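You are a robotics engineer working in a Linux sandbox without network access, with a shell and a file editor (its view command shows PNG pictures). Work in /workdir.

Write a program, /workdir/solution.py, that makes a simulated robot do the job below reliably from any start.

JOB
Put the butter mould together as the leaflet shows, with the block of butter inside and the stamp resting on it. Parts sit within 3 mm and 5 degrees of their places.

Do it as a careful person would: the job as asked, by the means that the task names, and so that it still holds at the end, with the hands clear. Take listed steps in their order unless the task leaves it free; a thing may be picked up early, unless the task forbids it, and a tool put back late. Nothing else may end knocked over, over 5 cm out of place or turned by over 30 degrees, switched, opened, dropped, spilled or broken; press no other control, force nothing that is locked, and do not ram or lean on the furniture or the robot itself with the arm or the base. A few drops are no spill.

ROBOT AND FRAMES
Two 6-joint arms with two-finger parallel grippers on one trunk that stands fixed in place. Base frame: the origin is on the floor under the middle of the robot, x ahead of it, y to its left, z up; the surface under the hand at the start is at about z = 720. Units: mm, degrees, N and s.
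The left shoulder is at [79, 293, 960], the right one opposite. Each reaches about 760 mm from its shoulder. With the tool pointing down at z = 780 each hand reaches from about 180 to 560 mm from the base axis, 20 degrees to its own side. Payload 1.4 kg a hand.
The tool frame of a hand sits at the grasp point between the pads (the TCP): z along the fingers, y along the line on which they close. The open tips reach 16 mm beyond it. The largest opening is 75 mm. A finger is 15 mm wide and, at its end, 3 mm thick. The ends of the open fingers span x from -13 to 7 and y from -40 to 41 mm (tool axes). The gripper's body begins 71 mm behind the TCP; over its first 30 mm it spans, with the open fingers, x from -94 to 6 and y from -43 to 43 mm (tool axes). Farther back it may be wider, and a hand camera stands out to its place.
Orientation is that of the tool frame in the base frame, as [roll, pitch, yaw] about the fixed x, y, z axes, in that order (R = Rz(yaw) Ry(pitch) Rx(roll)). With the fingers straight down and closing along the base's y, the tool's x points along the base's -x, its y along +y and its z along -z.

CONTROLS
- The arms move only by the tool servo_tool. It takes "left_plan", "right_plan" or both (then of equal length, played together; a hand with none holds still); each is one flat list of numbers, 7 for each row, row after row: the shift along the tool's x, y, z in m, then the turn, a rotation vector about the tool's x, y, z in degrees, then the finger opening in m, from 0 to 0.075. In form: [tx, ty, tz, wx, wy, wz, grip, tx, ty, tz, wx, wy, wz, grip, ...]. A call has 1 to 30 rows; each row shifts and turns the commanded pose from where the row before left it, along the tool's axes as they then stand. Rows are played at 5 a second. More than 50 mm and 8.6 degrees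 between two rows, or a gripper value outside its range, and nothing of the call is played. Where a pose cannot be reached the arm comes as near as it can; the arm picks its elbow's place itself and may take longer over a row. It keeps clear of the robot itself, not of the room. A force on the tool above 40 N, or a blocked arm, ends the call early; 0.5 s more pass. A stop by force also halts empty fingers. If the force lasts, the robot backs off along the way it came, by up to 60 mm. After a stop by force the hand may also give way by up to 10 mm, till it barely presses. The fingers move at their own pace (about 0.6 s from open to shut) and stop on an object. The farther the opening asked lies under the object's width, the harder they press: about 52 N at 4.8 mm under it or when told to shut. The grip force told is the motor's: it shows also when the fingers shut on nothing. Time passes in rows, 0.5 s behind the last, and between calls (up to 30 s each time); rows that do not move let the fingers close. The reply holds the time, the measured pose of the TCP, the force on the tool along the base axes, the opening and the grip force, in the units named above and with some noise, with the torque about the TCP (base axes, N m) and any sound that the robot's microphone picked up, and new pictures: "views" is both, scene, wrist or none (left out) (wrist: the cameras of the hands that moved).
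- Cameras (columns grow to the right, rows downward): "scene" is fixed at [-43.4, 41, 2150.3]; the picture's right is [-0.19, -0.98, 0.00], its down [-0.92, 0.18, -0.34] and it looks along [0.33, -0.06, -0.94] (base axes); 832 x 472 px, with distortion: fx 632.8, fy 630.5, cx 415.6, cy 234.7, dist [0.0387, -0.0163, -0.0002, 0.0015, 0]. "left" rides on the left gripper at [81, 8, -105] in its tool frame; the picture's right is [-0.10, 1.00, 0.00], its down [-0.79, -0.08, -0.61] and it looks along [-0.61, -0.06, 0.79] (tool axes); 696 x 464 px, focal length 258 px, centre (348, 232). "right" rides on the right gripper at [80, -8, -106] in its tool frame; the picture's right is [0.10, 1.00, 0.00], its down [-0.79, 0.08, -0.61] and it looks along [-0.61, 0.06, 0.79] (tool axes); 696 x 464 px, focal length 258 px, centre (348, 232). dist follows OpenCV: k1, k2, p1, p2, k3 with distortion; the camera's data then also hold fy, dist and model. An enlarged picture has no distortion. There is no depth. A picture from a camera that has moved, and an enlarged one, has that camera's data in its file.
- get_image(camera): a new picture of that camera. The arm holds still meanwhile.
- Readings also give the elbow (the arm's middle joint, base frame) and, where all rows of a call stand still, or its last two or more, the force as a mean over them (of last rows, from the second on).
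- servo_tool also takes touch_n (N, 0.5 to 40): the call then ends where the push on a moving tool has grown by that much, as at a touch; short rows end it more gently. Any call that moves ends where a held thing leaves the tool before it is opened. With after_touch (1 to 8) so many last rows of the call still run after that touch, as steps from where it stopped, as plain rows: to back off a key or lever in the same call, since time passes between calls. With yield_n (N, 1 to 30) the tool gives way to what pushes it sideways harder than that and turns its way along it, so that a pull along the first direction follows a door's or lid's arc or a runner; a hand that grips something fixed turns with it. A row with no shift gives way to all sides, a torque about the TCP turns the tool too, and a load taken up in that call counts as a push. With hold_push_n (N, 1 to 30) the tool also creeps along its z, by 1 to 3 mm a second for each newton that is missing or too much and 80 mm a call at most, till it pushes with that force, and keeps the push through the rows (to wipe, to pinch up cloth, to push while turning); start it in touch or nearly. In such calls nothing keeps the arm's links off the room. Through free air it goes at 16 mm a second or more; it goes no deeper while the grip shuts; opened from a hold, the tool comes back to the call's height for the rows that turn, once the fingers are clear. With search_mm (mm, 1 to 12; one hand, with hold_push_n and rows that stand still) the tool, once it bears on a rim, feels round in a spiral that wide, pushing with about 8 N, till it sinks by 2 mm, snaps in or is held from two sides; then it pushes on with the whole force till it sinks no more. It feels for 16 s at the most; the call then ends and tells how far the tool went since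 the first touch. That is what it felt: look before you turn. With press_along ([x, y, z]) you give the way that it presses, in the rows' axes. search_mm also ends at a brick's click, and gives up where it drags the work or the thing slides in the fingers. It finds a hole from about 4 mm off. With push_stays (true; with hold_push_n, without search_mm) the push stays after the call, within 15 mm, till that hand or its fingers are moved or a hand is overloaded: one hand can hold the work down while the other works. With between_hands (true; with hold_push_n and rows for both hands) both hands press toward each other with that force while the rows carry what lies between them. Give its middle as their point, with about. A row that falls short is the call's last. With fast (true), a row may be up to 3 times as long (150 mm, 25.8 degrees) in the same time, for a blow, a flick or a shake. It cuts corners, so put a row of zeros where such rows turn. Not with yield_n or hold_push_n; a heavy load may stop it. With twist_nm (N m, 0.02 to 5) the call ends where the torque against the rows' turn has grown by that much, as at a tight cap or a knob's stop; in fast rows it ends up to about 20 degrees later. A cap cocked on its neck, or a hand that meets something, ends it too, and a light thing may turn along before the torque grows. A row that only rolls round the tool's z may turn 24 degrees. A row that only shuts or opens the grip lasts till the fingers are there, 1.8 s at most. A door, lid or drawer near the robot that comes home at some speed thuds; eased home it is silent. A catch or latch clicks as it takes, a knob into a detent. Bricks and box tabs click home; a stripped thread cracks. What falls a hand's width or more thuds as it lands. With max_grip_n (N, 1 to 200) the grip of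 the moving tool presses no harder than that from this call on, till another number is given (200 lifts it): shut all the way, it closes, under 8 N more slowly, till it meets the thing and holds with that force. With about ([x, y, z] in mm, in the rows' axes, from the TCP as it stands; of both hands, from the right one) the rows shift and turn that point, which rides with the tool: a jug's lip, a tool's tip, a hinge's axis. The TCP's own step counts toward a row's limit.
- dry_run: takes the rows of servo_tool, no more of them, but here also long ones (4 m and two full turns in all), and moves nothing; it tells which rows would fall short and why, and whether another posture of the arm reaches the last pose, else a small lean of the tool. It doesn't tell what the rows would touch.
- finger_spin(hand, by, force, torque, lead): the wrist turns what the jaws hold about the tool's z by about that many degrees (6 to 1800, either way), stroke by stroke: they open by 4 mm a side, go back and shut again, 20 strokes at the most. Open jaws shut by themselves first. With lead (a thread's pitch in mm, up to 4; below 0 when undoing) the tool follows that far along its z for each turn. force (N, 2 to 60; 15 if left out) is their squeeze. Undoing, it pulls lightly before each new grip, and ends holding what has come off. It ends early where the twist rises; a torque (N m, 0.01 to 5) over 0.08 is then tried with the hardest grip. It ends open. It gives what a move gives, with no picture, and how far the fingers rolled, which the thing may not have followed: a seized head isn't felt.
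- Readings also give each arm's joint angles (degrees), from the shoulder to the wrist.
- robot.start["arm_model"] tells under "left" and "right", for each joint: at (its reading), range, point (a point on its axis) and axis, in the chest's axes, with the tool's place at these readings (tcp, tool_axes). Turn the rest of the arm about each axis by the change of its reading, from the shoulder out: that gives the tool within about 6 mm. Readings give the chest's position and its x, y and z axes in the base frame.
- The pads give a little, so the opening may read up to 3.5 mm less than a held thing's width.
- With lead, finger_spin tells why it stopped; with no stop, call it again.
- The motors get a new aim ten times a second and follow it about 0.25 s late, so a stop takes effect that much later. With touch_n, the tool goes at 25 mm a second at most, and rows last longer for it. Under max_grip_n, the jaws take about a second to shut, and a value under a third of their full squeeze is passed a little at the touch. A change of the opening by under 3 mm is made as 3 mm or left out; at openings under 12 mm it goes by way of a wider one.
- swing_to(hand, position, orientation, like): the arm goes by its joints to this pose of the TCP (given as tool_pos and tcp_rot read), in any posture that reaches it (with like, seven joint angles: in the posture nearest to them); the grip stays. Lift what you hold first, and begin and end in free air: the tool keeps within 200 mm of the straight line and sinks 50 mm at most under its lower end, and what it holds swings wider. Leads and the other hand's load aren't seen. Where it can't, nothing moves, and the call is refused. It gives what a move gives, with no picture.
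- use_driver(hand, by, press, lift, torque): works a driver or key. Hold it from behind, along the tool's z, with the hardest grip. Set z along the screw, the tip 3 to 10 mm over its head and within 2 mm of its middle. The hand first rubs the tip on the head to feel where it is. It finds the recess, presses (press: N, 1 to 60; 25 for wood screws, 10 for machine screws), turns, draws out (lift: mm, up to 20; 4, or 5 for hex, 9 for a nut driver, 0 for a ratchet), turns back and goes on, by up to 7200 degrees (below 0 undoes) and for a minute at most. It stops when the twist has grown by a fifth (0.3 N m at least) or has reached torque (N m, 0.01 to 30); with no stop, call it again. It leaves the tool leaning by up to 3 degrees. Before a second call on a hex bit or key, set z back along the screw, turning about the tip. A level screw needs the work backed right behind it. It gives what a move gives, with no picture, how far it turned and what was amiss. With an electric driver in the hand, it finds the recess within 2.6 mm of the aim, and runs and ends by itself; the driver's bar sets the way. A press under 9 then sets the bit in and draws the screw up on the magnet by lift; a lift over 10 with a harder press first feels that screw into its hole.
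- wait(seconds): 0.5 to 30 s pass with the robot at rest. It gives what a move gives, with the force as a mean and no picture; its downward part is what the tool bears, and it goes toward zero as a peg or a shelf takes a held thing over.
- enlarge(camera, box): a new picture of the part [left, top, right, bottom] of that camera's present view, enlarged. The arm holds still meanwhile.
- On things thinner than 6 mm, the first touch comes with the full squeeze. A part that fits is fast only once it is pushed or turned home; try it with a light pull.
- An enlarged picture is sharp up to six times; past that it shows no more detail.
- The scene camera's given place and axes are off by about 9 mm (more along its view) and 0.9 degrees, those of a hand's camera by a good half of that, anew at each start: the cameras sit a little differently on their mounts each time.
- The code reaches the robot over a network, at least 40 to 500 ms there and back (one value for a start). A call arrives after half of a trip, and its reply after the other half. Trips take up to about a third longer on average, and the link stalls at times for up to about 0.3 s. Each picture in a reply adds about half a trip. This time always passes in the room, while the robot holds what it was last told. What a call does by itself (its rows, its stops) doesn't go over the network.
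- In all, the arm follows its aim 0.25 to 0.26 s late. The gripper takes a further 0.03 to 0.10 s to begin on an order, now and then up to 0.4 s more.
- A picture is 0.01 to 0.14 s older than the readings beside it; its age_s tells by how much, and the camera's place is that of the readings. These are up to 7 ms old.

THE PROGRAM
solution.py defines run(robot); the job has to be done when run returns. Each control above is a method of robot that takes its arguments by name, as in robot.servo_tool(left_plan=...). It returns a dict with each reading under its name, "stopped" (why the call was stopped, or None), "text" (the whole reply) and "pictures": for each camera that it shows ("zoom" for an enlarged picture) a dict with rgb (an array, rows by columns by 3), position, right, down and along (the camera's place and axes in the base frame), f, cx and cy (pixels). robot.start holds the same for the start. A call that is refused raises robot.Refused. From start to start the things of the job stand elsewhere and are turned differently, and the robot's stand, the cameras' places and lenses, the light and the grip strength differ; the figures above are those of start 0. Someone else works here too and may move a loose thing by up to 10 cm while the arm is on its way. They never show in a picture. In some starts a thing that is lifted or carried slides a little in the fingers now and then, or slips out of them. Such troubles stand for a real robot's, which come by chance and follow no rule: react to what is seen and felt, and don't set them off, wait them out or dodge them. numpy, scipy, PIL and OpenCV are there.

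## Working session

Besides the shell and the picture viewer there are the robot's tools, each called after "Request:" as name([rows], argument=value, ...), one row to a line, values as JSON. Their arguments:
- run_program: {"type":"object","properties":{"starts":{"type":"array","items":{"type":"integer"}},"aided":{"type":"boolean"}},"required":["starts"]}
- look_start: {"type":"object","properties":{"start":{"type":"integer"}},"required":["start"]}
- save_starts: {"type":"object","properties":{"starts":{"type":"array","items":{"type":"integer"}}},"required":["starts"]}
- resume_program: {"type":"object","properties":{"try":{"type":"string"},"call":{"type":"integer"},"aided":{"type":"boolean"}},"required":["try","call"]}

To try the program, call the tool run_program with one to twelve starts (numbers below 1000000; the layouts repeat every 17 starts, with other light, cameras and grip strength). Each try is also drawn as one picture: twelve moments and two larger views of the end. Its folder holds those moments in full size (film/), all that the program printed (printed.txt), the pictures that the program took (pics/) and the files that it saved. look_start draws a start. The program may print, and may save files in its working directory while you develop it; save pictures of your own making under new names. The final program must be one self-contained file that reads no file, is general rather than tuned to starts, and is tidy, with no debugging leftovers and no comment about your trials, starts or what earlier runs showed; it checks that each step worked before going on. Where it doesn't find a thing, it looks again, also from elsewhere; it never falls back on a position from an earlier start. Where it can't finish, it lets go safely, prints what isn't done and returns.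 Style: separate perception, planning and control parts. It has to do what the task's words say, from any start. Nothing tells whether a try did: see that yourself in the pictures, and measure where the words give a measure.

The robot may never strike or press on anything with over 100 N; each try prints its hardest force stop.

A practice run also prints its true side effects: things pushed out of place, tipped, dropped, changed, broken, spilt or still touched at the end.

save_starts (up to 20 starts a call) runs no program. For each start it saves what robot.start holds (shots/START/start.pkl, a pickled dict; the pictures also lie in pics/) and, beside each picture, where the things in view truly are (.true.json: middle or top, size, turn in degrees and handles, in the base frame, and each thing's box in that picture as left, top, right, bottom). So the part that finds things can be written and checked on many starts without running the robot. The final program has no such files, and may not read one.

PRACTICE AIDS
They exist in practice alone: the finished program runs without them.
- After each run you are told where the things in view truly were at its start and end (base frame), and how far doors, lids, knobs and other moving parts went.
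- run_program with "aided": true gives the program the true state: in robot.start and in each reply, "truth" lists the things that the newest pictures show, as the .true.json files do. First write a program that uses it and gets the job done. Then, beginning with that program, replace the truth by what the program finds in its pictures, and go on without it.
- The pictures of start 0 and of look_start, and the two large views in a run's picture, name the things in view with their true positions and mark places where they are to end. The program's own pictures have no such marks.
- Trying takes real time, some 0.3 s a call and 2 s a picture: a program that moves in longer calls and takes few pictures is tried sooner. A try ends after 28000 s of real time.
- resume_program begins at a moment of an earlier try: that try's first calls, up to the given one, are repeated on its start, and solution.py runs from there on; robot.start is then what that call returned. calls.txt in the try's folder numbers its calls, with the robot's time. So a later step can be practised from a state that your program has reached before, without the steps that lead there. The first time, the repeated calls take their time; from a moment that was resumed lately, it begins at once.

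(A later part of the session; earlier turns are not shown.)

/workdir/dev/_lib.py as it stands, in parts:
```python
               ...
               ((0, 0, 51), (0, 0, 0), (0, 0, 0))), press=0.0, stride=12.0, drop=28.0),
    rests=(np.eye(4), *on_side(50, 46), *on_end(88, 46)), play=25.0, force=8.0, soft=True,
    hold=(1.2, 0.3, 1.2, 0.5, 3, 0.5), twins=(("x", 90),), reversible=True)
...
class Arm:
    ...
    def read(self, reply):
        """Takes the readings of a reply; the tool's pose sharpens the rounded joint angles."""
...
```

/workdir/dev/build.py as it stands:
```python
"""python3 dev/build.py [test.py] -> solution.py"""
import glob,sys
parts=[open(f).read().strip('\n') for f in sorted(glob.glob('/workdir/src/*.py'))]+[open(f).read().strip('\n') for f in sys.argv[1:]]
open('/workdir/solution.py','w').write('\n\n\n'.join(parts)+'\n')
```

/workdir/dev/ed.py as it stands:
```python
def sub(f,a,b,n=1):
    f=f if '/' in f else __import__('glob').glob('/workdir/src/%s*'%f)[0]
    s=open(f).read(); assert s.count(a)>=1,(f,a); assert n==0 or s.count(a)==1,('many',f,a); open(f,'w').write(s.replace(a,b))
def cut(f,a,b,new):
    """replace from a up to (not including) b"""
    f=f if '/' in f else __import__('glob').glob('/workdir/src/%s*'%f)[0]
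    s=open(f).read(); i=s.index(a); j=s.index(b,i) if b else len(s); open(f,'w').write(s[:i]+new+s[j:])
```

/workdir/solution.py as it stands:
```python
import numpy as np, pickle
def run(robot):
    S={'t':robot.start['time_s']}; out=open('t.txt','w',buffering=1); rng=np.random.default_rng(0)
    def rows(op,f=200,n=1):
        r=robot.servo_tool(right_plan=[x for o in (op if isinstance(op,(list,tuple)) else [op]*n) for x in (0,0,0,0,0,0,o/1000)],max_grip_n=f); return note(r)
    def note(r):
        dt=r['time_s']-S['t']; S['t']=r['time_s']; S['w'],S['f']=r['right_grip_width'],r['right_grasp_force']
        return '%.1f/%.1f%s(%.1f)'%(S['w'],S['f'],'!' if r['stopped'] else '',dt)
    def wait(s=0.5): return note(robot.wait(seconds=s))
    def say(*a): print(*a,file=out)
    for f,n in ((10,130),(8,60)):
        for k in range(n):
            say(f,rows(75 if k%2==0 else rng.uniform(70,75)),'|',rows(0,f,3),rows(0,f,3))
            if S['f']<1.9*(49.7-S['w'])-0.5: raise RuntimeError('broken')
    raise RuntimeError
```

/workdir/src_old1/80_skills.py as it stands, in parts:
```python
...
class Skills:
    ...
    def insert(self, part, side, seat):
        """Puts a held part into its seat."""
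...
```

```bash
cd /workdir && python3 - <<'E'
import sys; sys.path.insert(0,'dev')
from ed import *
sub('26','force=8.0, soft=True','force=10.0, soft=True')
E
python3 dev/build.py; cat src/00_head.py src/40_world.py
```

```text
"""Puts the butter mould together in the leaflet's order: side boards, end boards, hoop, butter, stamp.

Perception finds the things by their colours and fits their edges to the pictures. One estimate holds the things, the
cameras and the errors of the arms' joints together, so a hand is placed by what is seen and not by its readings.
Planning chooses the next carry, the hand, the grasp and the way there. Control drives the arms and checks each step.
When a step goes wrong, the job looks again and plans anew. Units are mm, degrees and N; a pose is a 4 x 4 matrix.
"""

import collections
import dataclasses
import functools
import itertools
import math

import cv2
import numpy as np
from scipy.spatial import ConvexHull
from scipy.spatial.transform import Rotation
class JointLink(Link):
    """An arm. Its value is how far the true joint angles lie from the readings."""

    def __init__(self, linkage, reading):
        super().__init__(np.zeros(6))
        self.linkage, self.reading = linkage, reading

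    def matrix(self):
        return self.linkage.forward(self.reading + self.value)

    def basis(self):
        return self.linkage.jacobian(self.reading + self.value)

    def moved(self, value, change):
        return value + change


class Hand(Body):
    """What is believed about one arm and its fingers."""

    def __init__(self, side, link):
        super().__init__(side, None, link)
        self.linkage, self.width = link.linkage, FULL_OPENING

    @property
    def joints(self):
        return self.link.reading + self.link.value

    def solids(self, with_camera=True):
        return arm_solids(self.linkage, self.joints, self.width, with_camera)


# How freely a thing can shift (mm) and turn (degrees) where it is.
LYING = np.array([1, 1, 0.05, 0.02, 0.02, 0.6])
LEANING = np.array([1, 1, 1, 1.5, 1.5, 1])
TUMBLED = np.array([1, 1, 1, 2, 2, 2])
RACKED = np.array([1.5, 0.6, 0.15, 0.8, 0.15, 0.4])


class Thing(Body):
    """A thing of the job. Its parent is the hand, rack or base that bears it; None for the table."""

    def __init__(self, kind, link):
        super().__init__(kind.name, kind.shape, link)
        self.kind, self.freedom, self.seat, self.groove_votes = kind, LYING, None, 0.0
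        self.lost, self.handled = True, False
        self.trail = np.zeros(3), np.inf    # where it was last known to be, and how far from there it is looked for

    @property
    def root(self):
        return self.parent if isinstance(self.parent, Thing) else self

    @property
    def solid(self):
        return self.pose, self.shape.solid

    @property
    def corners(self):
        return apply(self.pose, self.shape.corners)

    @property
    def pivot(self):
        """The axes, in its own frame, to which its freedom refers."""
        if isinstance(self.parent, Hand):
            return inverse(self.link.value) @ shift(*PAD)
        return np.eye(4) if self.parent else pose(self.link.value[:3, :3].T)


def lying_pose(kind, place):
    """The pose on the table into which a thing sinks from a pose just over it."""
    rest = max(kind.rests, key=lambda rest: (place @ inverse(rest))[2, 2])
    level = place @ inverse(rest)
    return shift(level[0, 3], level[1, 3], TABLE) @ turn("z", heading(level)) @ rest


def is_seated(place, seat):
    return (offset(place, seat) < (3, 4)).all()


def grounded(shape, place):
    """A pose over the origin with the same rotation, and the shape's lowest corner at height 0."""
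    rotation = pose(place[:3, :3])
    return shift(z=-apply(rotation, shape.corners)[:, 2].min()) @ rotation


def camera_pose(picture):
    left, _, right = np.linalg.svd(np.array([picture["right"], picture["down"], picture["along"]], float).T)
    return pose(left @ right, picture["position"])


class World:
    """Where the things, the hands and the cameras are believed to be."""

    JOINT_ERROR = np.array([0.8, 1.2, 1.5, 2.2, 2.2, 2.2])
    GOOD_FIT, SURE_FIT, CLEAR_FIT, PLAIN_FIT = 0.5, 0.68, 0.75, 0.82
    FINEST_PIXEL = 0.28

    def __init__(self, robot, arms):
        self.robot, self.belief, self.rng = robot, Belief(), np.random.default_rng(0)
        pictures = robot.start["pictures"]
        chains = {"scene": [self.belief.add(Link(camera_pose(pictures["scene"])), (8, 8, 16, 1, 1, 1))]}
        self.hands, self.things, self.fixtures, self.ground = {}, [], [], np.zeros((0, 3))
        for side, arm in arms.items():
            link = self.belief.add(JointLink(arm.linkage, arm.joints), self.JOINT_ERROR)
            mount = Link(inverse(link.matrix()) @ camera_pose(pictures[side]))
            self.hands[side], chains[side] = Hand(side, link), [link, self.belief.add(mount, (4, 4, 7, 0.4, 0.4, 0.4))]
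        self.cameras = {name: View(name, pictures[name], chain) for name, chain in chains.items()}
        for kind in (BASE, LONG_RACK, SHORT_RACK, HOOP, LEAFLET, BUTTER, STAMP, SLAB):
            thing = self._add(kind)
            if kind in RACKS:
                board, spacing = RACKS[kind]
                for sign in (1, -1):
                    self.put(self._add(board), thing, shift(0, sign * spacing, RACK_FLOOR), RACKED, 1.5)
        self.base = self.all(BASE)[0]

    # What is where

    def _add(self, kind):
        self.things.append(Thing(kind, self.belief.add(Link(np.eye(4)), np.zeros(6))))
        return self.things[-1]

    def all(self, kind):
        return [thing for thing in self.things if thing.kind is kind]

    def known(self):
        return [thing for thing in self.things if not thing.root.lost]

    def lost(self):
        return [thing for thing in self.things if thing.lost]

    def borne_by(self, body):
        return [thing for thing in self.things if thing.parent is body]

    def held(self):
        return next((thing for thing in self.things if isinstance(thing.parent, Hand)), None)

    def known_near(self, thing):
        """The other things that can show in a close picture of one."""
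        return [one for one in self.known() if one is not thing and np.linalg.norm((one.pose - thing.pose)[:3, 3]) < 180]

    def touching(self, thing):
        balls = placed_balls(thing.pose, thing.shape.balls)
        return [one for one in self.known() if one is not thing and clearance(balls, [one.solid]) < 6]

    def family(self, thing):
        """A thing with what it stands in, and whatever else stands in that."""
        return [thing.root] + self.borne_by(thing.root)

    def loose_parts(self):
        """The parts that are not in their seats, in the order of the steps."""
        return [part for kind in STEPS for part in self.all(kind) if part.seat is None]

    def open_seats(self, kind):
        taken = [part.seat for part in self.all(kind)]
        return [index for index, seat in enumerate(kind.fit.seats) if not any(a is b for a in seat for b in taken)]

    def solids(self, without=()):
        return [thing.solid for thing in self.known() if thing not in without] + self.fixtures

    def occluders(self, camera, without=()):
        arms = [solid for side, hand in self.hands.items() for solid in hand.solids(side != camera)]
        return self.solids(without) + arms + [(np.eye(4), SHOULDER_BEAM[None])]

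    def put(self, thing, parent, place, freedom, doubt=1.0):
        """Notes that a thing now lies at about `place` in its parent's frame."""
        thing.parent, thing.freedom, thing.lost, thing.seat = parent, np.asarray(freedom), False, None
        thing.shape, thing.handled = thing.kind.shape, thing.handled or bool(thing.kind.fit) and isinstance(parent, Hand)
        if thing.kind.soft and isinstance(parent, Hand):
            thing.shape = thing.shape.squeezed(np.abs(place[1, :3]).argmax(), parent.width)
        self.belief.reset(thing.link, place)
        self.loosen(thing, doubt)

    def put_in_seat(self, part, seat):
        self.put(part, self.base, seat, part.kind.fit.slack)
        part.seat = seat

    def _note_if_seated(self, thing):
        """Allows for a part that has fallen, or was left, in a seat."""
        for index in self.open_seats(thing.kind) if thing.handled and not self.base.lost else ():
            for seat in thing.kind.fit.seats[index]:
                if is_seated(inverse(self.base.pose) @ thing.pose, seat):
                    self.put_in_seat(thing, seat)

    def turn_over(self, thing, axis, degrees):
        """Turns a thing's model about its middle; all that is known of its place is kept."""
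        self.belief.attach(thing.link, thing.shape.turned(axis, degrees))
        self.loosen(thing, 1)

    def lose(self, thing):
        thing.trail = thing.pose[:3, 3], 200.0
        thing.parent, thing.lost, thing.seat = None, True, None
        for member in self.family(thing):
            member.groove_votes *= member.seat is not None

    def loosen(self, thing, factor):
        self.belief.loosen(thing.link, factor * thing.freedom, thing.pivot)

    def jostle(self, thing, factor):
        """Allows for a thing having been pushed about, along with what is seated in it."""
        self.loosen(thing.root, factor)
        for member in self.borne_by(thing.root):
            if member.seat is None:
                self.loosen(member, 0.5)
            else:
                self.put_in_seat(member, member.seat)

    def follow_arm(self, arm, strained):
        """Takes an arm's new readings; the joints' errors change with its posture and its load."""
        hand = self.hands[arm.side]
        travel = np.abs(arm.joints - hand.link.reading)
        if travel.max() > 0.15:
            share = 0.1 + 0.1 * strained + 0.004 * (travel + travel.max())
            self.belief.loosen(hand.link, self.JOINT_ERROR * np.minimum(share, 0.6))
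        hand.link.reading, hand.width = arm.joints, arm.width

    def note_ground(self):
        """Remembers where things have stood: between those places the table is known to be."""
        corners = np.vstack([self.ground] + [thing.corners for thing in self.known() if thing.parent is None])
        self.ground = corners[corners[:, 2] < TABLE + 15]

    # Pictures

    def whole_view(self, camera):
        return View(camera, self.robot.get_image(camera=camera)["pictures"][camera], self.cameras[camera].chain)

    def close_view(self, camera, points, margin):
        """A new view, enlarged on some points with `margin` mm round them; None if they are out of sight."""
        whole = self.cameras[camera]
        seen = apply(inverse(whole.pose), points)
        pixels, pixel_size = whole.pixels(seen), max(np.median(seen[:, 2]), 50) / whole.focal[0]
        pad = 4 + margin / pixel_size
        low, high = np.maximum(pixels.min(axis=0) - pad, 0), np.minimum(pixels.max(axis=0) + pad, whole.size)
        if (high - low).min() < 8 or seen[:, 2].max() < 50:
            return None
        size = np.maximum(high - low, whole.size * np.clip(self.FINEST_PIXEL / pixel_size, 1 / 6, 1))
        low = np.clip((low + high - size) / 2, 0, whole.size - size)
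        reply = self.robot.enlarge(camera=camera, box=[int(edge) for edge in np.r_[low, low + size]])
        return View(camera, reply["pictures"]["zoom"], whole.chain)

    def calibrate(self, view):
        """Finds how a hand's camera sits on its mount, from the fingers that it sees."""
        hand, prior = self.hands[view.camera], self.belief.save()
        fingers = Body("fingers", FingerOutline(hand.width), hand.link)
        (share, _), = fit_edges(self.belief, view, [fingers], list, self.rng)
        if share < self.SURE_FIT:
            self.belief.restore(prior)
        self.belief.loosen(view.chain[1], (0.3, 0.3, 0.4, 0.1, 0.1, 0.1))
        return share >= self.SURE_FIT

    def _fit_once(self, view, things):
        supports, prior = {}, self.belief.save()
        while things:
            results = fit_edges(self.belief, view, things, lambda: self.occluders(view.camera), self.rng)
            supports.update({thing: share if count >= 15 else None for thing, (share, count) in zip(things, results)})
            good = [thing for thing in things if supports[thing] is None or supports[thing] >= self.GOOD_FIT]
            if len(good) == len(things):
                break
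            self.belief.restore(prior)
            things = good
        return supports

    def fit(self, view, things):
        """Fits things to a view. Gives each one's support, or None where too little of it is in sight.

        Things that fit badly get a second chance with more freedom.
        """
        self.belief.loosen(view.chain[-1], (0.05, 0.05, 0.05, 0.02, 0.02, 0.02))
        prior = self.belief.save()
        supports = self._fit_once(view, things)
        doubtful = [thing for thing in things if supports[thing] is not None and supports[thing] < self.SURE_FIT]
        if doubtful:
            first = self.belief.save()
            self.belief.restore(prior)
            for thing in doubtful:
                self.loosen(thing, 5)
            if view.camera in self.hands:
                self.belief.loosen(view.chain[0], 0.3 * self.JOINT_ERROR)
            second = self._fit_once(view, things)
            gains = {thing: (second[thing] or 0) - support for thing, support in supports.items() if support is not None}
            if sum(gains.values()) > 0.15 and any((second[thing] or 0) > self.SURE_FIT for thing in doubtful):
                return second
            self.belief.restore(first)
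        return supports

    def _view_of(self, camera, things, focus=None):
        """A close view of some things, or of some points among them, as wide as the doubt about their places needs."""
        doubt = max(self.belief.spread(thing.chain, self.cameras[camera].chain)[:3].max() for thing in things)
        focus = np.vstack([thing.corners for thing in things]) if focus is None else focus
        return self.close_view(camera, focus, 8 + 2 * doubt)

    def look(self, camera, things, focus=None):
        """Takes a close picture of some things and brings the belief up to date with it."""
        view = self._view_of(camera, things, focus)
        if view is None:
            return dict.fromkeys(things)
        supports = self.fit(view, things)
        for thing in things:
            if thing.kind is SIDE_BOARD and thing is not self.held() and (supports[thing] or 0) > self.GOOD_FIT:
                self._check_grooves(view, thing)
        return supports

    def _check_grooves(self, view, board):
        """Turns a side board's model round if the pictures, taken together, show the grooves on its other face."""
        board.groove_votes += groove_evidence(view, board.pose, self.occluders(view.camera, [board]))
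        if board.groove_votes < -2:
            board.groove_votes *= -1
            self.turn_over(board, "z", 180)
            board.seat = None

    # Searching

    def colour_views(self, cameras):
        return [ColourMaps(self.whole_view(camera), self.occluders(camera)) for camera in cameras]

    def _template(self, thing, rest):
        return Template([(thing.kind, rest)] + [(one.kind, rest @ one.link.value) for one in self.borne_by(thing)], self.rng)

    def _standing_places(self, thing, pictures):
        rest = thing.kind.rests[0]
        template, ranked = self._template(thing, rest), []
        for colours in pictures:
            colours.discount(self.occluders(colours.view.camera))
            ranked += [(score, (colours, place @ rest)) for score, place in template.likely_places(colours, self.rng)]
        return [candidate for score, candidate in sorted(ranked, key=lambda pair: -pair[0]) if score > 0.5]

    def _tumbled_places(self, part, pictures):
        layers = [([TABLE_SOLID], TABLE_TOP)] + [([one.solid], one.kind.material) for one in self.known() if one is not part]
        silhouettes = [Silhouette(colours, layers + [(self.occluders(colours.view.camera, self.things), WHITE)])
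                       for colours in pictures]
        return tumbled_places(part.kind, silhouettes, *part.trail, self.rng)

    def _candidates(self, thing, pictures):
        """What the colours suggest for a lost thing: the picture, a pose, and the thing's freedom there."""
        if not thing.handled:
            for source, place in distinct(self._standing_places(thing, pictures), thing.shape)[:6]:
                if thing.kind in RACKS and len(self.borne_by(thing)) != 1 and offset(place, thing.pose)[1] > 90:
                    place = place @ turn("z", 180)      # it looks the same both ways round
                yield source, place, LEANING if thing.kind in (BUTTER, LEAFLET) else LYING
        elif not self.base.lost:
            for index in self.open_seats(thing.kind):
                yield pictures[0], self.base.pose @ thing.kind.fit.seats[index][0], 0.3 * LYING
        if thing.kind.fit and len(pictures) > 1:
            for source, place in distinct(self._tumbled_places(thing, pictures), thing.shape)[:8]:
                yield source, place, TUMBLED

    def _rating(self, thing, colours, supports):
        """How well the edges and the colours of a picture bear out a thing on the table; None if it is out of sight."""
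        family, rest = self.family(thing), grounded(thing.shape, thing.pose)
        shares = [supports[member] for member in family if supports[member] is not None]
        match = self._template(thing, rest).match(colours, thing.pose @ inverse(rest), [member.solid for member in family],
                                                  self.occluders(colours.view.camera, family))
        return math.sqrt(np.mean(shares) * match) if shares and match is not None else None

    def _try_place(self, thing, source, place, freedom, pictures):
        """Fits a thing to all pictures, beginning at a place that one of them suggests; rates the outcome."""
        family, ratings = self.family(thing), []
        self.put(thing, None, place, freedom, 5)
        self.belief.loosen(thing.link, (80, 80, 0, 0, 0, 4), thing.pivot)
        self.belief.sighted(thing.chain, source.view.chain, 5 + np.ptp(thing.shape.corners) / 60)
        for colours in sorted(pictures, key=lambda picture: picture is not source):
            prior = self.belief.save()
            rating = self._rating(thing, colours, self._fit_once(colours.view, family))
            ratings += [] if rating is None else [rating]
            if not ratings or ratings[0] < self.GOOD_FIT:
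                return 0.0
            if colours is not source and (rating or 0) < self.SURE_FIT:
                self.belief.restore(prior)
        room = clearance(placed_balls(thing.pose, thing.shape.balls), self.solids(family))
        return (sum(ratings) + 0.5 * self.SURE_FIT) / (len(ratings) + 0.5) if room > -6 else 0.0

    def confirm(self, thing, cameras):
        """Rates a find on close pictures. These also tell it from poses that look the same from afar, and if it lies flat."""
        family, found, trials = self.family(thing), (thing.freedom, self.belief.save()), []
        views = list(filter(None, (self._view_of(camera, family) for camera in cameras)))
        for twin, flat in itertools.product((None, *thing.kind.twins), {False, thing.freedom is TUMBLED}):
            thing.freedom = found[0]
            self.belief.restore(found[1])
            if twin:
                self.turn_over(thing, *twin)
            if thing.kind.reversible and thing.pose[:3, 2] @ (-0.5, 0, 1) < -0.1:
                self.turn_over(thing, "y", 180)
            if flat and (offset(lying_pose(thing.kind, thing.pose), thing.pose) > (18, 12)).any():
                continue
            if flat:
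                self.put(thing, None, lying_pose(thing.kind, thing.pose), LYING, 5)
            supports = [share for share in (self.fit(view, family)[thing] for view in views) if share is not None] or [0]
            favour = abs(thing.pose[2, 2]) * (0.03 if thing.handled else 0.4) + 0.05 * flat + 0.02 * (not twin)
            trials.append((np.mean(supports) + favour, np.mean(sorted(supports)[-2:]), thing.freedom, self.belief.save()))
        _, support, thing.freedom, state = max(trials, key=lambda trial: trial[0])
        self.belief.restore(state)
        return support

    def find(self, thing, pictures, least_afar=GOOD_FIT, least_close=GOOD_FIT):
        """Looks for a lost thing in pictures of one moment. A find has to fit them, and close pictures too."""
        prior, trials = self.belief.save(), []
        for source, place, freedom in self._candidates(thing, pictures):
            rating = self._try_place(thing, source, place, freedom, pictures)
            trials.append((rating, source, freedom, self.belief.save()))
            self.belief.restore(prior)
            if rating > self.PLAIN_FIT:
                break
        least_afar = max(least_afar, self.GOOD_FIT if thing.handled else self.SURE_FIT)
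        for rating, source, thing.freedom, state in sorted(trials, key=lambda trial: -trial[0])[:2]:
            self.belief.restore(state)
            cameras = [colours.view.camera for colours in pictures if thing.kind.fit or colours is source]
            unusual = thing.handled or thing.freedom is TUMBLED
            if rating > least_afar and self.confirm(thing, cameras) > max(least_close, unusual * self.CLEAR_FIT):
                self._note_if_seated(thing)
                return True
        self.belief.restore(prior)
        thing.lost, thing.trail = True, (thing.trail[0], 1.15 * thing.trail[1])
        return False

    def _line_up(self, colours):
        """Fits a picture to the known things and rates them. If they don't fit, its camera's place is learnt anew."""
        view, known = colours.view, self.known()
        for last_try in (False, True):
            prior, supports = self.belief.save(), self.fit(view, known)
            ratings = {thing: self._rating(thing, colours, supports) for thing in known if thing.parent is None}
            ratings = {thing: rating for thing, rating in ratings.items() if rating is not None}
            if ratings and np.percentile(list(ratings.values()), 75) > self.CLEAR_FIT:
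                return ratings
            self.belief.restore(prior)
            if last_try or not ratings:
                return {}
            self.belief.forget(view.chain[0])

    def _reconsider(self, thing, pictures, ratings):
        """Gives up a place that no picture bears out. One that they bear out only fairly well may yield to a better."""
        if np.mean(ratings) > self.PLAIN_FIT - 0.04:
            return
        freedom = thing.freedom
        self.lose(thing)
        if max(ratings) > self.GOOD_FIT and not self.find(thing, pictures, np.mean(ratings) + 0.05):
            thing.freedom, thing.lost = freedom, False

    def survey(self):
        """Checks the known things and finds what it can. The scene camera's plain finds line the other cameras up."""
        pictures = self.colour_views(self.cameras)
        for thing in self.lost():
            if thing.kind in (BASE, HOOP, *RACKS):
                self.find(thing, pictures[:1], self.CLEAR_FIT, self.PLAIN_FIT)
        ratings = [self._line_up(colours) for colours in pictures]
        for thing in self.known():
            self._reconsider(thing, pictures, [each[thing] for each in ratings if thing in each] or [1])
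        for thing in self.lost():
            self.find(thing, pictures)
        share, place = max((pail_place(colours.view) for colours in pictures), key=lambda pair: pair[0])
        if share > 0.35:
            self.fixtures = [(place, PAIL)]
```

```bash
cd /workdir && cat > dev/lint.py <<'E'
import ast,re,collections
src=open('/workdir/solution.py').read(); t=ast.parse(src)
words=collections.Counter(re.findall(r'[A-Za-z_]\w*',re.sub(r'""".*?"""|#[^\n]*','',src,flags=re.S)))
print('once:',[w for n in ast.walk(t) for w in ([n.name] if isinstance(n,(ast.FunctionDef,ast.ClassDef)) else [n.id] if isinstance(n,ast.Name) and isinstance(n.ctx,ast.Store) else [n.attr] if isinstance(n,ast.Attribute) and isinstance(n.ctx,ast.Store) else [n.asname or n.name] if isinstance(n,ast.alias) else []) if words[w]<2])
for f in ast.walk(t):
    if isinstance(f,ast.FunctionDef):
        loads={n.id for n in ast.walk(f) if isinstance(n,ast.Name) and not isinstance(n.ctx,ast.Store)}
        st={n.id for n in ast.walk(f) if isinstance(n,ast.Name) and isinstance(n.ctx,ast.Store)}|{a.arg for a in f.args.args}
        u=st-loads-{'self','_'}
        if u: print(f.name,'unused',u)
attr_l={n.attr for n in ast.walk(t) if isinstance(n,ast.Attribute) and isinstance(n.ctx,ast.Load)}
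print('attrs never read',{n.attr for n in ast.walk(t) if isinstance(n,ast.Attribute) and isinstance(n.ctx,ast.Store)}-attr_l)
print('fields never read',{n.target.id for n in ast.walk(t) if isinstance(n,ast.AnnAssign)}-attr_l)
print('lines',src.count('\n'),'longest',max(map(len,src.split('\n'))))
print([l.strip() for l in src.split('\n') if re.search(r'\b(open\(|print\(|pickle|truth|TODO|debug)',l)])
E
python3 dev/lint.py; cp solution.py dev/fallback_075.py
```

```text
once: ['tilt']
fit_edges unused {'stage'}
edges_from unused {'eye'}
attrs never read set()
fields never read set()
lines 2628 longest 133
['print(f"Planning anew: {mishap}")', 'print(f"While withdrawing: {mishap}")', 'print("Not in place: " + ", ".join(undone) if undone else "The mould is put together.")']
```

Request:
run_program(starts=[2000,2001,2002,2003,2004,2005,2006,2007,2008,2009,2010,2011])

```text
start 2000: the program ran to its end; ended at 743 s after 402 calls; force stops 0; side effects: none; picture: runs/075_start2000/film.png
truly, at the start (base frame, mm): butter mould base middle [530.0, -120.0, 731.0], turned -121.0 degrees; grooved side board middle [691.0, 196.0, 763.0], turned -68.0 degrees; dark end board middle [497.0, 141.0, 758.0], turned -91.0 degrees; grooved side board middle [617.0, 165.0, 763.0], turned -68.0 degrees; dark end board middle [498.0, 201.0, 758.0], turned -91.0 degrees; mould hoop middle [605.0, -445.0, 728.0], turned -83.0 degrees; block of cold butter middle [358.0, -274.0, 743.0], turned 87.0 degrees; butter stamp middle [475.0, -516.0, 749.0], turned -91.0 degrees; butter slab middle [444.0, -338.0, 725.0], turned -92.0 degrees; short board rack middle [498.0, 171.0, 732.0], turned -1.0 degrees
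truly, at the end (base frame, mm): butter mould base middle [457.0, -81.0, 731.0], turned -106.0 degrees; grooved side board middle [424.0, -72.0, 767.0], turned 74.0 degrees; dark end board middle [442.0, -131.0, 772.0], turned -106.0 degrees; grooved side board middle [489.0, -90.0, 767.0], turned -106.0 degrees; dark end board middle [470.0, -30.0, 772.0], turned -106.0 degrees; mould hoop middle [456.0, -81.0, 794.0], turned -106.0 degrees; block of cold butter middle [457.0, -81.0, 765.0], turned 74.0 degrees; butter stamp middle [455.0, -79.0, 817.0], turned -106.0 degrees; butter slab middle [444.0, -338.0, 725.0], turned -92.0 degrees; short board rack middle [498.0, 171.0, 732.0], turned -1.0 degrees
Planning anew: the butter has moved
Planning anew: the stamp left the fingers
The mould is put together.

start 2001: the program ran to its end; ended at 683 s after 362 calls; force stops 0; side effects: none; picture: runs/075_start2001/film.png
truly, at the start (base frame, mm): butter mould base middle [511.0, -216.0, 731.0], turned 89.0 degrees; grooved side board middle [538.0, 210.0, 763.0], turned -101.0 degrees; dark end board middle [317.0, 173.0, 758.0], turned -58.0 degrees; grooved side board middle [460.0, 226.0, 763.0], turned -101.0 degrees; dark end board middle [285.0, 224.0, 758.0], turned -58.0 degrees; mould hoop middle [502.0, -475.0, 728.0], turned 33.0 degrees; block of cold butter middle [261.0, -68.0, 743.0], turned -81.0 degrees; butter stamp middle [286.0, -512.0, 749.0], turned -78.0 degrees; butter slab middle [283.0, -234.0, 725.0], turned -96.0 degrees; short board rack middle [301.0, 198.0, 732.0], turned 32.0 degrees; long board rack middle [499.0, 218.0, 732.0], turned -101.0 degrees
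truly, at the end (base frame, mm): butter mould base middle [444.0, -121.0, 731.0], turned 95.0 degrees; grooved side board middle [411.0, -125.0, 767.0], turned 95.0 degrees; dark end board middle [450.0, -174.0, 772.0], turned -85.0 degrees; grooved side board middle [478.0, -119.0, 767.0], turned -85.0 degrees; dark end board middle [441.0, -70.0, 772.0], turned -85.0 degrees; mould hoop middle [445.0, -123.0, 794.0], turned 95.0 degrees; block of cold butter middle [444.0, -121.0, 765.0], turned -85.0 degrees; butter stamp middle [445.0, -123.0, 817.0], turned 94.0 degrees; butter slab middle [283.0, -234.0, 725.0], turned -96.0 degrees; short board rack middle [300.0, 200.0, 732.0], turned 32.0 degrees; long board rack middle [500.0, 218.0, 732.0], turned -102.0 degrees
Planning anew: the side board lies otherwise than thought
Planning anew: the hoop has moved
Planning anew: the right arm has no free way
The mould is put together.

start 2002: the program ran to its end; ended at 997 s after 482 calls; force stops 0; side effects: none; picture: runs/075_start2002/film.png
truly, at the start (base frame, mm): butter mould base middle [529.0, -204.0, 731.0], turned -48.0 degrees; grooved side board middle [761.0, -21.0, 763.0], turned -162.0 degrees; dark end board middle [549.0, 64.0, 758.0], turned -148.0 degrees; grooved side board middle [736.0, 55.0, 763.0], turned -162.0 degrees; dark end board middle [600.0, 96.0, 758.0], turned -148.0 degrees; mould hoop middle [352.0, -561.0, 728.0], turned -72.0 degrees; block of cold butter middle [297.0, -120.0, 743.0], turned 67.0 degrees; butter stamp middle [392.0, -395.0, 749.0], turned -153.0 degrees; butter slab middle [271.0, -273.0, 725.0], turned -130.0 degrees
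truly, at the end (base frame, mm): butter mould base middle [489.0, -89.0, 731.0], turned -6.0 degrees; grooved side board middle [485.0, -123.0, 767.0], turned 174.0 degrees; dark end board middle [540.0, -95.0, 772.0], turned 174.0 degrees; grooved side board middle [491.0, -56.0, 767.0], turned -6.0 degrees; dark end board middle [436.0, -85.0, 772.0], turned 174.0 degrees; mould hoop middle [488.0, -89.0, 794.0], turned -6.0 degrees; block of cold butter middle [489.0, -89.0, 765.0], turned -6.0 degrees; butter stamp middle [489.0, -88.0, 817.0], turned -6.0 degrees; butter slab middle [271.0, -273.0, 725.0], turned -130.0 degrees
The mould is put together.

start 2003: the program ran to its end; ended at 1619 s after 745 calls; force stops 0; side effects: none; picture: runs/075_start2003/film.png
truly, at the start (base frame, mm): butter mould base middle [575.0, -62.0, 731.0], turned 54.0 degrees; grooved side board middle [592.0, 186.0, 763.0], turned -110.0 degrees; dark end board middle [395.0, 101.0, 758.0], turned -79.0 degrees; grooved side board middle [517.0, 214.0, 763.0], turned -110.0 degrees; dark end board middle [384.0, 160.0, 758.0], turned -79.0 degrees; mould hoop middle [594.0, -323.0, 728.0], turned 179.0 degrees; block of cold butter middle [392.0, -40.0, 743.0], turned 65.0 degrees; butter stamp middle [503.0, -532.0, 749.0], turned 71.0 degrees; butter slab middle [400.0, -303.0, 725.0], turned -91.0 degrees; short board rack middle [389.0, 131.0, 732.0], turned 11.0 degrees
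truly, at the end (base frame, mm): butter mould base middle [526.0, -123.0, 731.0], turned 99.0 degrees; grooved side board middle [559.0, -118.0, 767.0], turned -81.0 degrees; dark end board middle [534.0, -175.0, 772.0], turned -81.0 degrees; grooved side board middle [493.0, -128.0, 767.0], turned 99.0 degrees; dark end board middle [518.0, -72.0, 772.0], turned -81.0 degrees; mould hoop middle [526.0, -124.0, 794.0], turned -81.0 degrees; block of cold butter middle [524.0, -122.0, 765.0], turned -81.0 degrees; butter stamp middle [528.0, -123.0, 817.0], turned -81.0 degrees; butter slab middle [400.0, -303.0, 725.0], turned -91.0 degrees; short board rack middle [389.0, 130.0, 732.0], turned 11.0 degrees; long board rack middle [556.0, 200.0, 732.0], turned -111.0 degrees
Planning anew: the side board left the fingers
Planning anew: the side board lies otherwise than thought
Planning anew: the hoop left the fingers
Planning anew: the butter is not in its seat
Planning anew: no hand has a way to make the next step
Planning anew: no hand has a way to make the next step
Planning anew: no hand has a way to make the next step
The mould is put together.

start 2004: the program ran to its end; ended at 783 s after 471 calls; force stops 0; side effects: none; picture: runs/075_start2004/film.png
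truly, at the start (base frame, mm): butter mould base middle [498.0, -54.0, 731.0], turned 150.0 degrees; grooved side board middle [554.0, 213.0, 763.0], turned -85.0 degrees; dark end board middle [392.0, 172.0, 758.0], turned -62.0 degrees; grooved side board middle [474.0, 206.0, 763.0], turned -85.0 degrees; dark end board middle [363.0, 225.0, 758.0], turned -62.0 degrees; mould hoop middle [614.0, -381.0, 728.0], turned -151.0 degrees; block of cold butter middle [439.0, -275.0, 750.0], turned 71.0 degrees; butter stamp middle [432.0, -431.0, 749.0], turned -18.0 degrees; butter slab middle [370.0, -298.0, 725.0], turned -86.0 degrees; short board rack middle [377.0, 198.0, 732.0], turned 28.0 degrees; long board rack middle [514.0, 210.0, 732.0], turned -85.0 degrees
truly, at the end (base frame, mm): butter mould base middle [497.0, -54.0, 731.0], turned 150.0 degrees; grooved side board middle [513.0, -25.0, 767.0], turned -30.0 degrees; dark end board middle [451.0, -28.0, 772.0], turned -30.0 degrees; grooved side board middle [480.0, -83.0, 767.0], turned 150.0 degrees; dark end board middle [542.0, -81.0, 772.0], turned -30.0 degrees; mould hoop middle [497.0, -54.0, 794.0], turned -30.0 degrees; block of cold butter middle [497.0, -54.0, 765.0], turned -30.0 degrees; butter stamp middle [497.0, -54.0, 817.0], turned -30.0 degrees; butter slab middle [370.0, -298.0, 725.0], turned -86.0 degrees; short board rack middle [378.0, 198.0, 732.0], turned 29.0 degrees; long board rack middle [512.0, 209.0, 732.0], turned -86.0 degrees
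Planning anew: the base has moved
Planning anew: the short rack has moved
Planning anew: the butter is not in its seat
The mould is put together.

start 2005: the program ran to its end; ended at 594 s after 367 calls; force stops 0; side effects: none; picture: runs/075_start2005/film.png
truly, at the start (base frame, mm): butter mould base middle [493.0, -63.0, 731.0], turned -30.0 degrees; grooved side board middle [589.0, 154.0, 763.0], turned -111.0 degrees; dark end board middle [410.0, 160.0, 758.0], turned -74.0 degrees; grooved side board middle [514.0, 183.0, 763.0], turned -111.0 degrees; dark end board middle [393.0, 218.0, 758.0], turned -74.0 degrees; mould hoop middle [674.0, -479.0, 728.0], turned -130.0 degrees; block of cold butter middle [475.0, -350.0, 750.0], turned -94.0 degrees; butter stamp middle [346.0, -473.0, 749.0], turned 97.0 degrees; butter slab middle [407.0, -323.0, 725.0], turned -83.0 degrees; short board rack middle [402.0, 189.0, 732.0], turned 16.0 degrees
truly, at the end (base frame, mm): butter mould base middle [489.0, -61.0, 731.0], turned -30.0 degrees; grooved side board middle [472.0, -90.0, 767.0], turned 150.0 degrees; dark end board middle [533.0, -88.0, 772.0], turned -30.0 degrees; grooved side board middle [505.0, -32.0, 767.0], turned -30.0 degrees; dark end board middle [443.0, -35.0, 772.0], turned -30.0 degrees; mould hoop middle [489.0, -61.0, 794.0], turned -30.0 degrees; block of cold butter middle [488.0, -60.0, 765.0], turned -30.0 degrees; butter stamp middle [489.0, -61.0, 817.0], turned 149.0 degrees; butter slab middle [407.0, -323.0, 725.0], turned -83.0 degrees; short board rack middle [402.0, 188.0, 732.0], turned 16.0 degrees; long board rack middle [546.0, 171.0, 732.0], turned -112.0 degrees
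Planning anew: the side board lies otherwise than thought
The mould is put together.

start 2006: the program ran to its end; ended at 996 s after 572 calls; force stops 0; side effects: none; picture: runs/075_start2006/film.png
truly, at the start (base frame, mm): butter mould base middle [416.0, -8.0, 731.0], turned -6.0 degrees; grooved side board middle [656.0, 288.0, 763.0], turned -67.0 degrees; dark end board middle [369.0, 131.0, 758.0], turned -116.0 degrees; grooved side board middle [582.0, 258.0, 763.0], turned -67.0 degrees; dark end board middle [395.0, 185.0, 758.0], turned -116.0 degrees; mould hoop middle [563.0, -204.0, 728.0], turned -105.0 degrees; block of cold butter middle [334.0, -241.0, 753.0], turned 93.0 degrees; butter stamp middle [504.0, -473.0, 749.0], turned 121.0 degrees; short board rack middle [382.0, 158.0, 732.0], turned -26.0 degrees; butter slab middle [358.0, -213.0, 725.0], turned -100.0 degrees; long board rack middle [619.0, 273.0, 732.0], turned -67.0 degrees
truly, at the end (base frame, mm): butter mould base middle [423.0, -7.0, 731.0], turned -7.0 degrees; grooved side board middle [418.0, -40.0, 767.0], turned 173.0 degrees; dark end board middle [474.0, -13.0, 772.0], turned 173.0 degrees; grooved side board middle [427.0, 26.0, 767.0], turned -7.0 degrees; dark end board middle [370.0, 0.0, 772.0], turned 173.0 degrees; mould hoop middle [422.0, -7.0, 794.0], turned -7.0 degrees; block of cold butter middle [422.0, -6.0, 765.0], turned -7.0 degrees; butter stamp middle [424.0, -7.0, 817.0], turned 173.0 degrees; butter slab middle [358.0, -213.0, 725.0], turned -100.0 degrees; short board rack middle [382.0, 159.0, 732.0], turned -26.0 degrees; long board rack middle [619.0, 273.0, 732.0], turned -68.0 degrees
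Planning anew: the side board left the fingers
Planning anew: the fingers did not close on the side board
Planning anew: the right arm was stopped: out of reach
Planning anew: the butter left the fingers
The mould is put together.

start 2007: the program ran to its end; ended at 432 s after 290 calls; force stops 0; side effects: none; picture: runs/075_start2007/film.png
truly, at the start (base frame, mm): butter mould base middle [340.0, 32.0, 731.0], turned -87.0 degrees; grooved side board middle [612.0, 238.0, 763.0], turned -113.0 degrees; dark end board middle [392.0, 238.0, 758.0], turned -106.0 degrees; grooved side board middle [539.0, 269.0, 763.0], turned -113.0 degrees; dark end board middle [409.0, 296.0, 758.0], turned -106.0 degrees; mould hoop middle [683.0, -251.0, 728.0], turned -101.0 degrees; block of cold butter middle [550.0, -99.0, 753.0], turned 169.0 degrees; butter stamp middle [563.0, -417.0, 749.0], turned -105.0 degrees; short board rack middle [400.0, 267.0, 732.0], turned -16.0 degrees; long board rack middle [576.0, 254.0, 732.0], turned -113.0 degrees; butter slab middle [505.0, -96.0, 725.0], turned -104.0 degrees
truly, at the end (base frame, mm): butter mould base middle [340.0, 32.0, 731.0], turned -86.0 degrees; grooved side board middle [373.0, 33.0, 767.0], turned -86.0 degrees; dark end board middle [343.0, -21.0, 772.0], turned -87.0 degrees; grooved side board middle [307.0, 29.0, 767.0], turned 94.0 degrees; dark end board middle [337.0, 84.0, 772.0], turned -86.0 degrees; mould hoop middle [340.0, 31.0, 794.0], turned -86.0 degrees; block of cold butter middle [339.0, 32.0, 765.0], turned -87.0 degrees; butter stamp middle [340.0, 31.0, 817.0], turned -87.0 degrees; short board rack middle [400.0, 267.0, 732.0], turned -16.0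 degrees; long board rack middle [576.0, 254.0, 732.0], turned -113.0 degrees
Planning anew: the side board lies otherwise than thought
The mould is put together.

start 2008: the program ran to its end; ended at 991 s after 496 calls; force stops 0; side effects: none; picture: runs/075_start2008/film.png
truly, at the start (base frame, mm): butter mould base middle [629.0, -29.0, 731.0], turned -108.0 degrees; grooved side board middle [780.0, 175.0, 763.0], turned -167.0 degrees; dark end board middle [510.0, 117.0, 758.0], turned -97.0 degrees; grooved side board middle [762.0, 253.0, 763.0], turned -167.0 degrees; dark end board middle [517.0, 177.0, 758.0], turned -97.0 degrees; mould hoop middle [400.0, -368.0, 728.0], turned 131.0 degrees; block of cold butter middle [364.0, -94.0, 751.0], turned -41.0 degrees; butter stamp middle [207.0, -198.0, 749.0], turned -137.0 degrees; butter slab middle [328.0, -35.0, 725.0], turned -122.0 degrees; short board rack middle [513.0, 147.0, 732.0], turned -7.0 degrees
truly, at the end (base frame, mm): butter mould base middle [626.0, -29.0, 731.0], turned -109.0 degrees; grooved side board middle [658.0, -40.0, 767.0], turned -109.0 degrees; dark end board middle [609.0, -78.0, 772.0], turned -109.0 degrees; grooved side board middle [595.0, -17.0, 767.0], turned 71.0 degrees; dark end board middle [644.0, 21.0, 772.0], turned -109.0 degrees; mould hoop middle [626.0, -29.0, 794.0], turned 71.0 degrees; block of cold butter middle [627.0, -28.0, 765.0], turned 70.0 degrees; butter stamp middle [626.0, -29.0, 817.0], turned -109.0 degrees; whey pail middle [494.0, -639.0, 790.0], turned -131.0 degrees; short board rack middle [513.0, 145.0, 732.0], turned -7.0 degrees
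The mould is put together.

start 2009: the program ran to its end; ended at 655 s after 342 calls; force stops 0; side effects: none; picture: runs/075_start2009/film.png
truly, at the start (base frame, mm): butter mould base middle [487.0, 50.0, 731.0], turned 173.0 degrees; grooved side board middle [614.0, 312.0, 763.0], turned -104.0 degrees; dark end board middle [384.0, 261.0, 758.0], turned -100.0 degrees; grooved side board middle [537.0, 331.0, 763.0], turned -104.0 degrees; dark end board middle [395.0, 320.0, 758.0], turned -100.0 degrees; mould hoop middle [621.0, -243.0, 728.0], turned 79.0 degrees; block of cold butter middle [367.0, -486.0, 743.0], turned -145.0 degrees; butter stamp middle [561.0, -468.0, 749.0], turned 97.0 degrees; short board rack middle [390.0, 291.0, 732.0], turned -10.0 degrees; butter slab middle [376.0, -220.0, 725.0], turned -88.0 degrees; long board rack middle [575.0, 321.0, 732.0], turned -104.0 degrees
truly, at the end (base frame, mm): butter mould base middle [488.0, 51.0, 731.0], turned 172.0 degrees; grooved side board middle [482.0, 17.0, 767.0], turned 172.0 degrees; dark end board middle [539.0, 42.0, 772.0], turned 172.0 degrees; grooved side board middle [492.0, 84.0, 767.0], turned -8.0 degrees; dark end board middle [436.0, 58.0, 772.0], turned 172.0 degrees; mould hoop middle [487.0, 51.0, 794.0], turned 172.0 degrees; block of cold butter middle [488.0, 50.0, 765.0], turned 173.0 degrees; butter stamp middle [488.0, 50.0, 817.0], turned 172.0 degrees; short board rack middle [390.0, 293.0, 732.0], turned -10.0 degrees; butter slab middle [376.0, -220.0, 725.0], turned -88.0 degrees; long board rack middle [573.0, 322.0, 732.0], turned -104.0 degrees
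Planning anew: the side board lies otherwise than thought
Planning anew: the hoop left the fingers
The mould is put together.

start 2010: the program ran to its end; ended at 929 s after 515 calls; force stops 0; side effects: none; picture: runs/075_start2010/film.png
truly, at the start (base frame, mm): butter mould base middle [485.0, 19.0, 731.0], turned 172.0 degrees; grooved side board middle [609.0, 262.0, 763.0], turned -100.0 degrees; dark end board middle [397.0, 165.0, 758.0], turned -58.0 degrees; grooved side board middle [530.0, 275.0, 763.0], turned -100.0 degrees; dark end board middle [366.0, 216.0, 758.0], turned -58.0 degrees; mould hoop middle [553.0, -147.0, 728.0], turned -2.0 degrees; block of cold butter middle [488.0, -282.0, 743.0], turned 58.0 degrees; butter stamp middle [404.0, -434.0, 749.0], turned -43.0 degrees; short board rack middle [382.0, 190.0, 732.0], turned 32.0 degrees; long board rack middle [569.0, 269.0, 732.0], turned -100.0 degrees; butter slab middle [397.0, -194.0, 725.0], turned -89.0 degrees
truly, at the end (base frame, mm): butter mould base middle [480.0, 19.0, 731.0], turned 172.0 degrees; grooved side board middle [475.0, -15.0, 767.0], turned 172.0 degrees; dark end board middle [532.0, 11.0, 772.0], turned -8.0 degrees; grooved side board middle [485.0, 52.0, 767.0], turned -8.0 degrees; dark end board middle [428.0, 26.0, 772.0], turned 172.0 degrees; mould hoop middle [480.0, 19.0, 794.0], turned -8.0 degrees; block of cold butter middle [481.0, 19.0, 765.0], turned -10.0 degrees; butter stamp middle [480.0, 18.0, 817.0], turned -8.0 degrees; butter slab middle [397.0, -194.0, 725.0], turned -89.0 degrees; short board rack middle [376.0, 173.0, 732.0], turned 15.0 degrees; long board rack middle [568.0, 269.0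, 732.0], turned -99.0 degrees
Planning anew: the side board lies otherwise than thought
Planning anew: the side board left the fingers
Planning anew: the right arm was stopped: stopped in row 7 (right hand): the held thing left the tool; the commanded pose is now the measured one
Planning anew: the butter left the fingers
Planning anew: no hand has a way to make the next step
Planning anew: no hand has a way to make the next step
Planning anew: no hand has a way to make the next step
The mould is put together.

start 2011: the program ran to its end; ended at 463 s after 298 calls; force stops 0; side effects: none; picture: runs/075_start2011/film.png
truly, at the start (base frame, mm): butter mould base middle [434.0, 125.0, 731.0], turned -170.0 degrees; grooved side board middle [540.0, 369.0, 763.0], turned -62.0 degrees; dark end board middle [358.0, 270.0, 758.0], turned -90.0 degrees; grooved side board middle [470.0, 331.0, 763.0], turned -62.0 degrees; dark end board middle [358.0, 330.0, 758.0], turned -90.0 degrees; mould hoop middle [562.0, -239.0, 728.0], turned 94.0 degrees; block of cold butter middle [492.0, -31.0, 743.0], turned -79.0 degrees; butter stamp middle [400.0, -344.0, 749.0], turned 103.0 degrees; short board rack middle [358.0, 300.0, 732.0], turned 0.0 degrees; long board rack middle [505.0, 350.0, 732.0], turned -62.0 degrees; butter slab middle [381.0, -191.0, 725.0], turned -85.0 degrees
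truly, at the end (base frame, mm): butter mould base middle [431.0, 124.0, 731.0], turned -169.0 degrees; grooved side board middle [436.0, 91.0, 767.0], turned -169.0 degrees; dark end board middle [482.0, 133.0, 772.0], turned -170.0 degrees; grooved side board middle [424.0, 157.0, 767.0], turned 11.0 degrees; dark end board middle [379.0, 114.0, 772.0], turned -170.0 degrees; mould hoop middle [431.0, 125.0, 794.0], turned -169.0 degrees; block of cold butter middle [430.0, 123.0, 765.0], turned 10.0 degrees; butter stamp middle [432.0, 124.0, 817.0], turned -169.0 degrees; short board rack middle [358.0, 300.0, 732.0], turned 0.0 degrees; long board rack middle [504.0, 350.0, 732.0], turned -62.0 degrees; butter slab middle [381.0, -191.0, 725.0], turned -85.0 degrees
The mould is put together.
```

```bash
cd /workdir && cmp solution.py dev/fallback_075.py && echo same && ls runs/075_start2003 && cat dev/measure.py | head -40; grep -n "def tilt" -A4 src/*.py; grep -n "for stage" -B2 -A8 src/30_fit.py; grep -n "def edges_from" -A8 src/*.py
```

```text
same
calls.txt
film
film.png
pics
printed.txt
solution.py
"""shape measurement: fit pose per picture + shape parameters"""
import sys; sys.path.insert(0,'/workdir/dev')
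for f in ('00_head','10_geometry','20_shape'): exec(open(f'/workdir/src/{f}.py').read())
from scipy.optimize import least_squares
import pickle,glob,json
np.set_printoptions(precision=2,suppress=True,linewidth=200)
def campose(p): return pose(np.array([p['right'],p['down'],p['along']]).T,p['position'])
def ortho(M):
    u,_,v=np.linalg.svd(M[:3,:3]); return pose(u@v,M[:3,3])
def proj(p,C,X):
    c=apply(C,X); return c[:,:2]/c[:,2:]*p['f']+[p['cx']-.5,p['cy']-.5]
def meas(p,C,sh,W,others=None):
    eye=inverse(C)[:3,3]; idx,X,out=sh.edges_from(eye)
    v=~rays_blocked(sh.solid if others is None else np.r_[sh.solid,others],eye,sh.points[idx]+0.05*(sh.face_a+sh.face_b)[idx])
    if sh.radius: v&=out
    idx,X=idx[v],X[v]
    uv=proj(p,C,X); t=proj(p,C,X+sh.along[idx])-uv; t/=np.linalg.norm(t,axis=1,keepdims=True); n=t[:,::-1]*[1,-1]
    h,w=p['rgb'].shape[:2]; k=(uv>4).all(1)&(uv<[w-5,h-5]).all(1); idx,uv,t,n=idx[k],uv[k],t[k],n[k]
    s=np.arange(-W-2,W+2.01,.5); im=cv2.GaussianBlur(p['rgb'].astype(np.float32),(0,0),.7); pr=0
    for a in (-2,-1,0,1,2):
        g=(uv[:,None]+a*t[:,None]+s[None,:,None]*n[:,None]).astype(np.float32); pr=pr+cv2.remap(im,g[...,0],g[...,1],cv2.INTER_CUBIC,borderMode=cv2.BORDER_REPLICATE)/5
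    G=np.linalg.norm(pr[:,2:]-pr[:,:-2],axis=2); s=s[1:-1]
    pk=(G[:,1:-1]>G[:,2:])&(G[:,1:-1]>=G[:,:-2]); sc=np.minimum(G[:,1:-1],15)*pk*np.exp(-.5*(s[1:-1]/(W*.6))**2); j=sc.argmax(1)+1; r=np.arange(len(j))
    a,b,c=G[r,j-1],G[r,j],G[r,j+1]; off=s[j]+.25*(a-c)/(a-2*b+c-1e-9); k=(b>3)&(sc.max(1)>0)
    return idx[k],(uv+off[:,None]*n)[k],n[k]
def fit(pics,Cs,make,par,free,Ws=(20,14,9,6,4,3,2,2),others=None,shape_from=3):
    par=dict(par)
    for it,W in enumerate(Ws):
        sh=make(**par); M=[meas(p,C,sh,W,others) for p,C in zip(pics,Cs)]
        fr=free if it>=shape_from else []
        dP=[]
        for k in fr:
            q=dict(par); q[k]+=1e-3; s2=make(**q); s2=s2 if len(s2.points)==len(sh.points) else sh; dP.append((s2,))
        base=[];D=[]
        for C,m in zip(Cs,M):
            eye=inverse(C)[:3,3]
            def pts(s):
                i,X,_=s.edges_from(eye); A=s.points.copy(); A[i]=X; return A[m[0]]
            b=pts(sh); base.append(b); D.append(np.array([(pts(s2)-b)/1e-3 for (s2,) in dP]).reshape(len(fr),len(b),3).clip(-3,3))
        def res(x):
src/10_geometry.py:76:def tilt(matrix):
src/10_geometry.py-77-    return math.degrees(math.acos(np.clip(matrix[2, 2], -1, 1)))
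src/10_geometry.py-78-
src/10_geometry.py-79-
src/10_geometry.py-80-def box(x, y, z):
237-    root = vectors * np.sqrt(np.maximum(values, 0))
238-    change = np.zeros(len(root))
239:    for stage, reach in enumerate((None, 5, 3, 2, 1.5)):
240-        samples = EdgeSamples(belief, view, bodies, solids())
241-        if len(samples.pixel) < 12:
242-            belief.restore(prior)
243-            return [(0.0, 0)] * len(bodies)
244-        if reach is None:
245-            change = search_edges(samples, view, root, rng)
246-        else:
247-            strength, exact = samples.peaks(view, reach, 0.5)
src/20_shape.py:62:    def edges_from(self, eye):
src/20_shape.py-63-        """The edge samples that face `eye`: their indices, their places, and which are outline."""
src/20_shape.py-64-        rays = eye - self.points
src/20_shape.py-65-        front_a, front_b = (rays * self.face_a).sum(1) > 0, (rays * self.face_b).sum(1) > 0
src/20_shape.py-66-        facing = np.where(self.convex, front_a | front_b, front_a & front_b)
src/20_shape.py-67-        outline, points = front_a != front_b, self.points
src/20_shape.py-68-        if self.radius:
src/20_shape.py-69-            bisector = self.face_a + self.face_b
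src/20_shape.py-70-            sideways = np.cross(rays, self.along)
--
src/24_hand.py:50:    def edges_from(self, eye):
src/24_hand.py-51-        return np.arange(len(self.points)), self.points, np.ones(len(self.points), bool)
src/24_hand.py-52-
```

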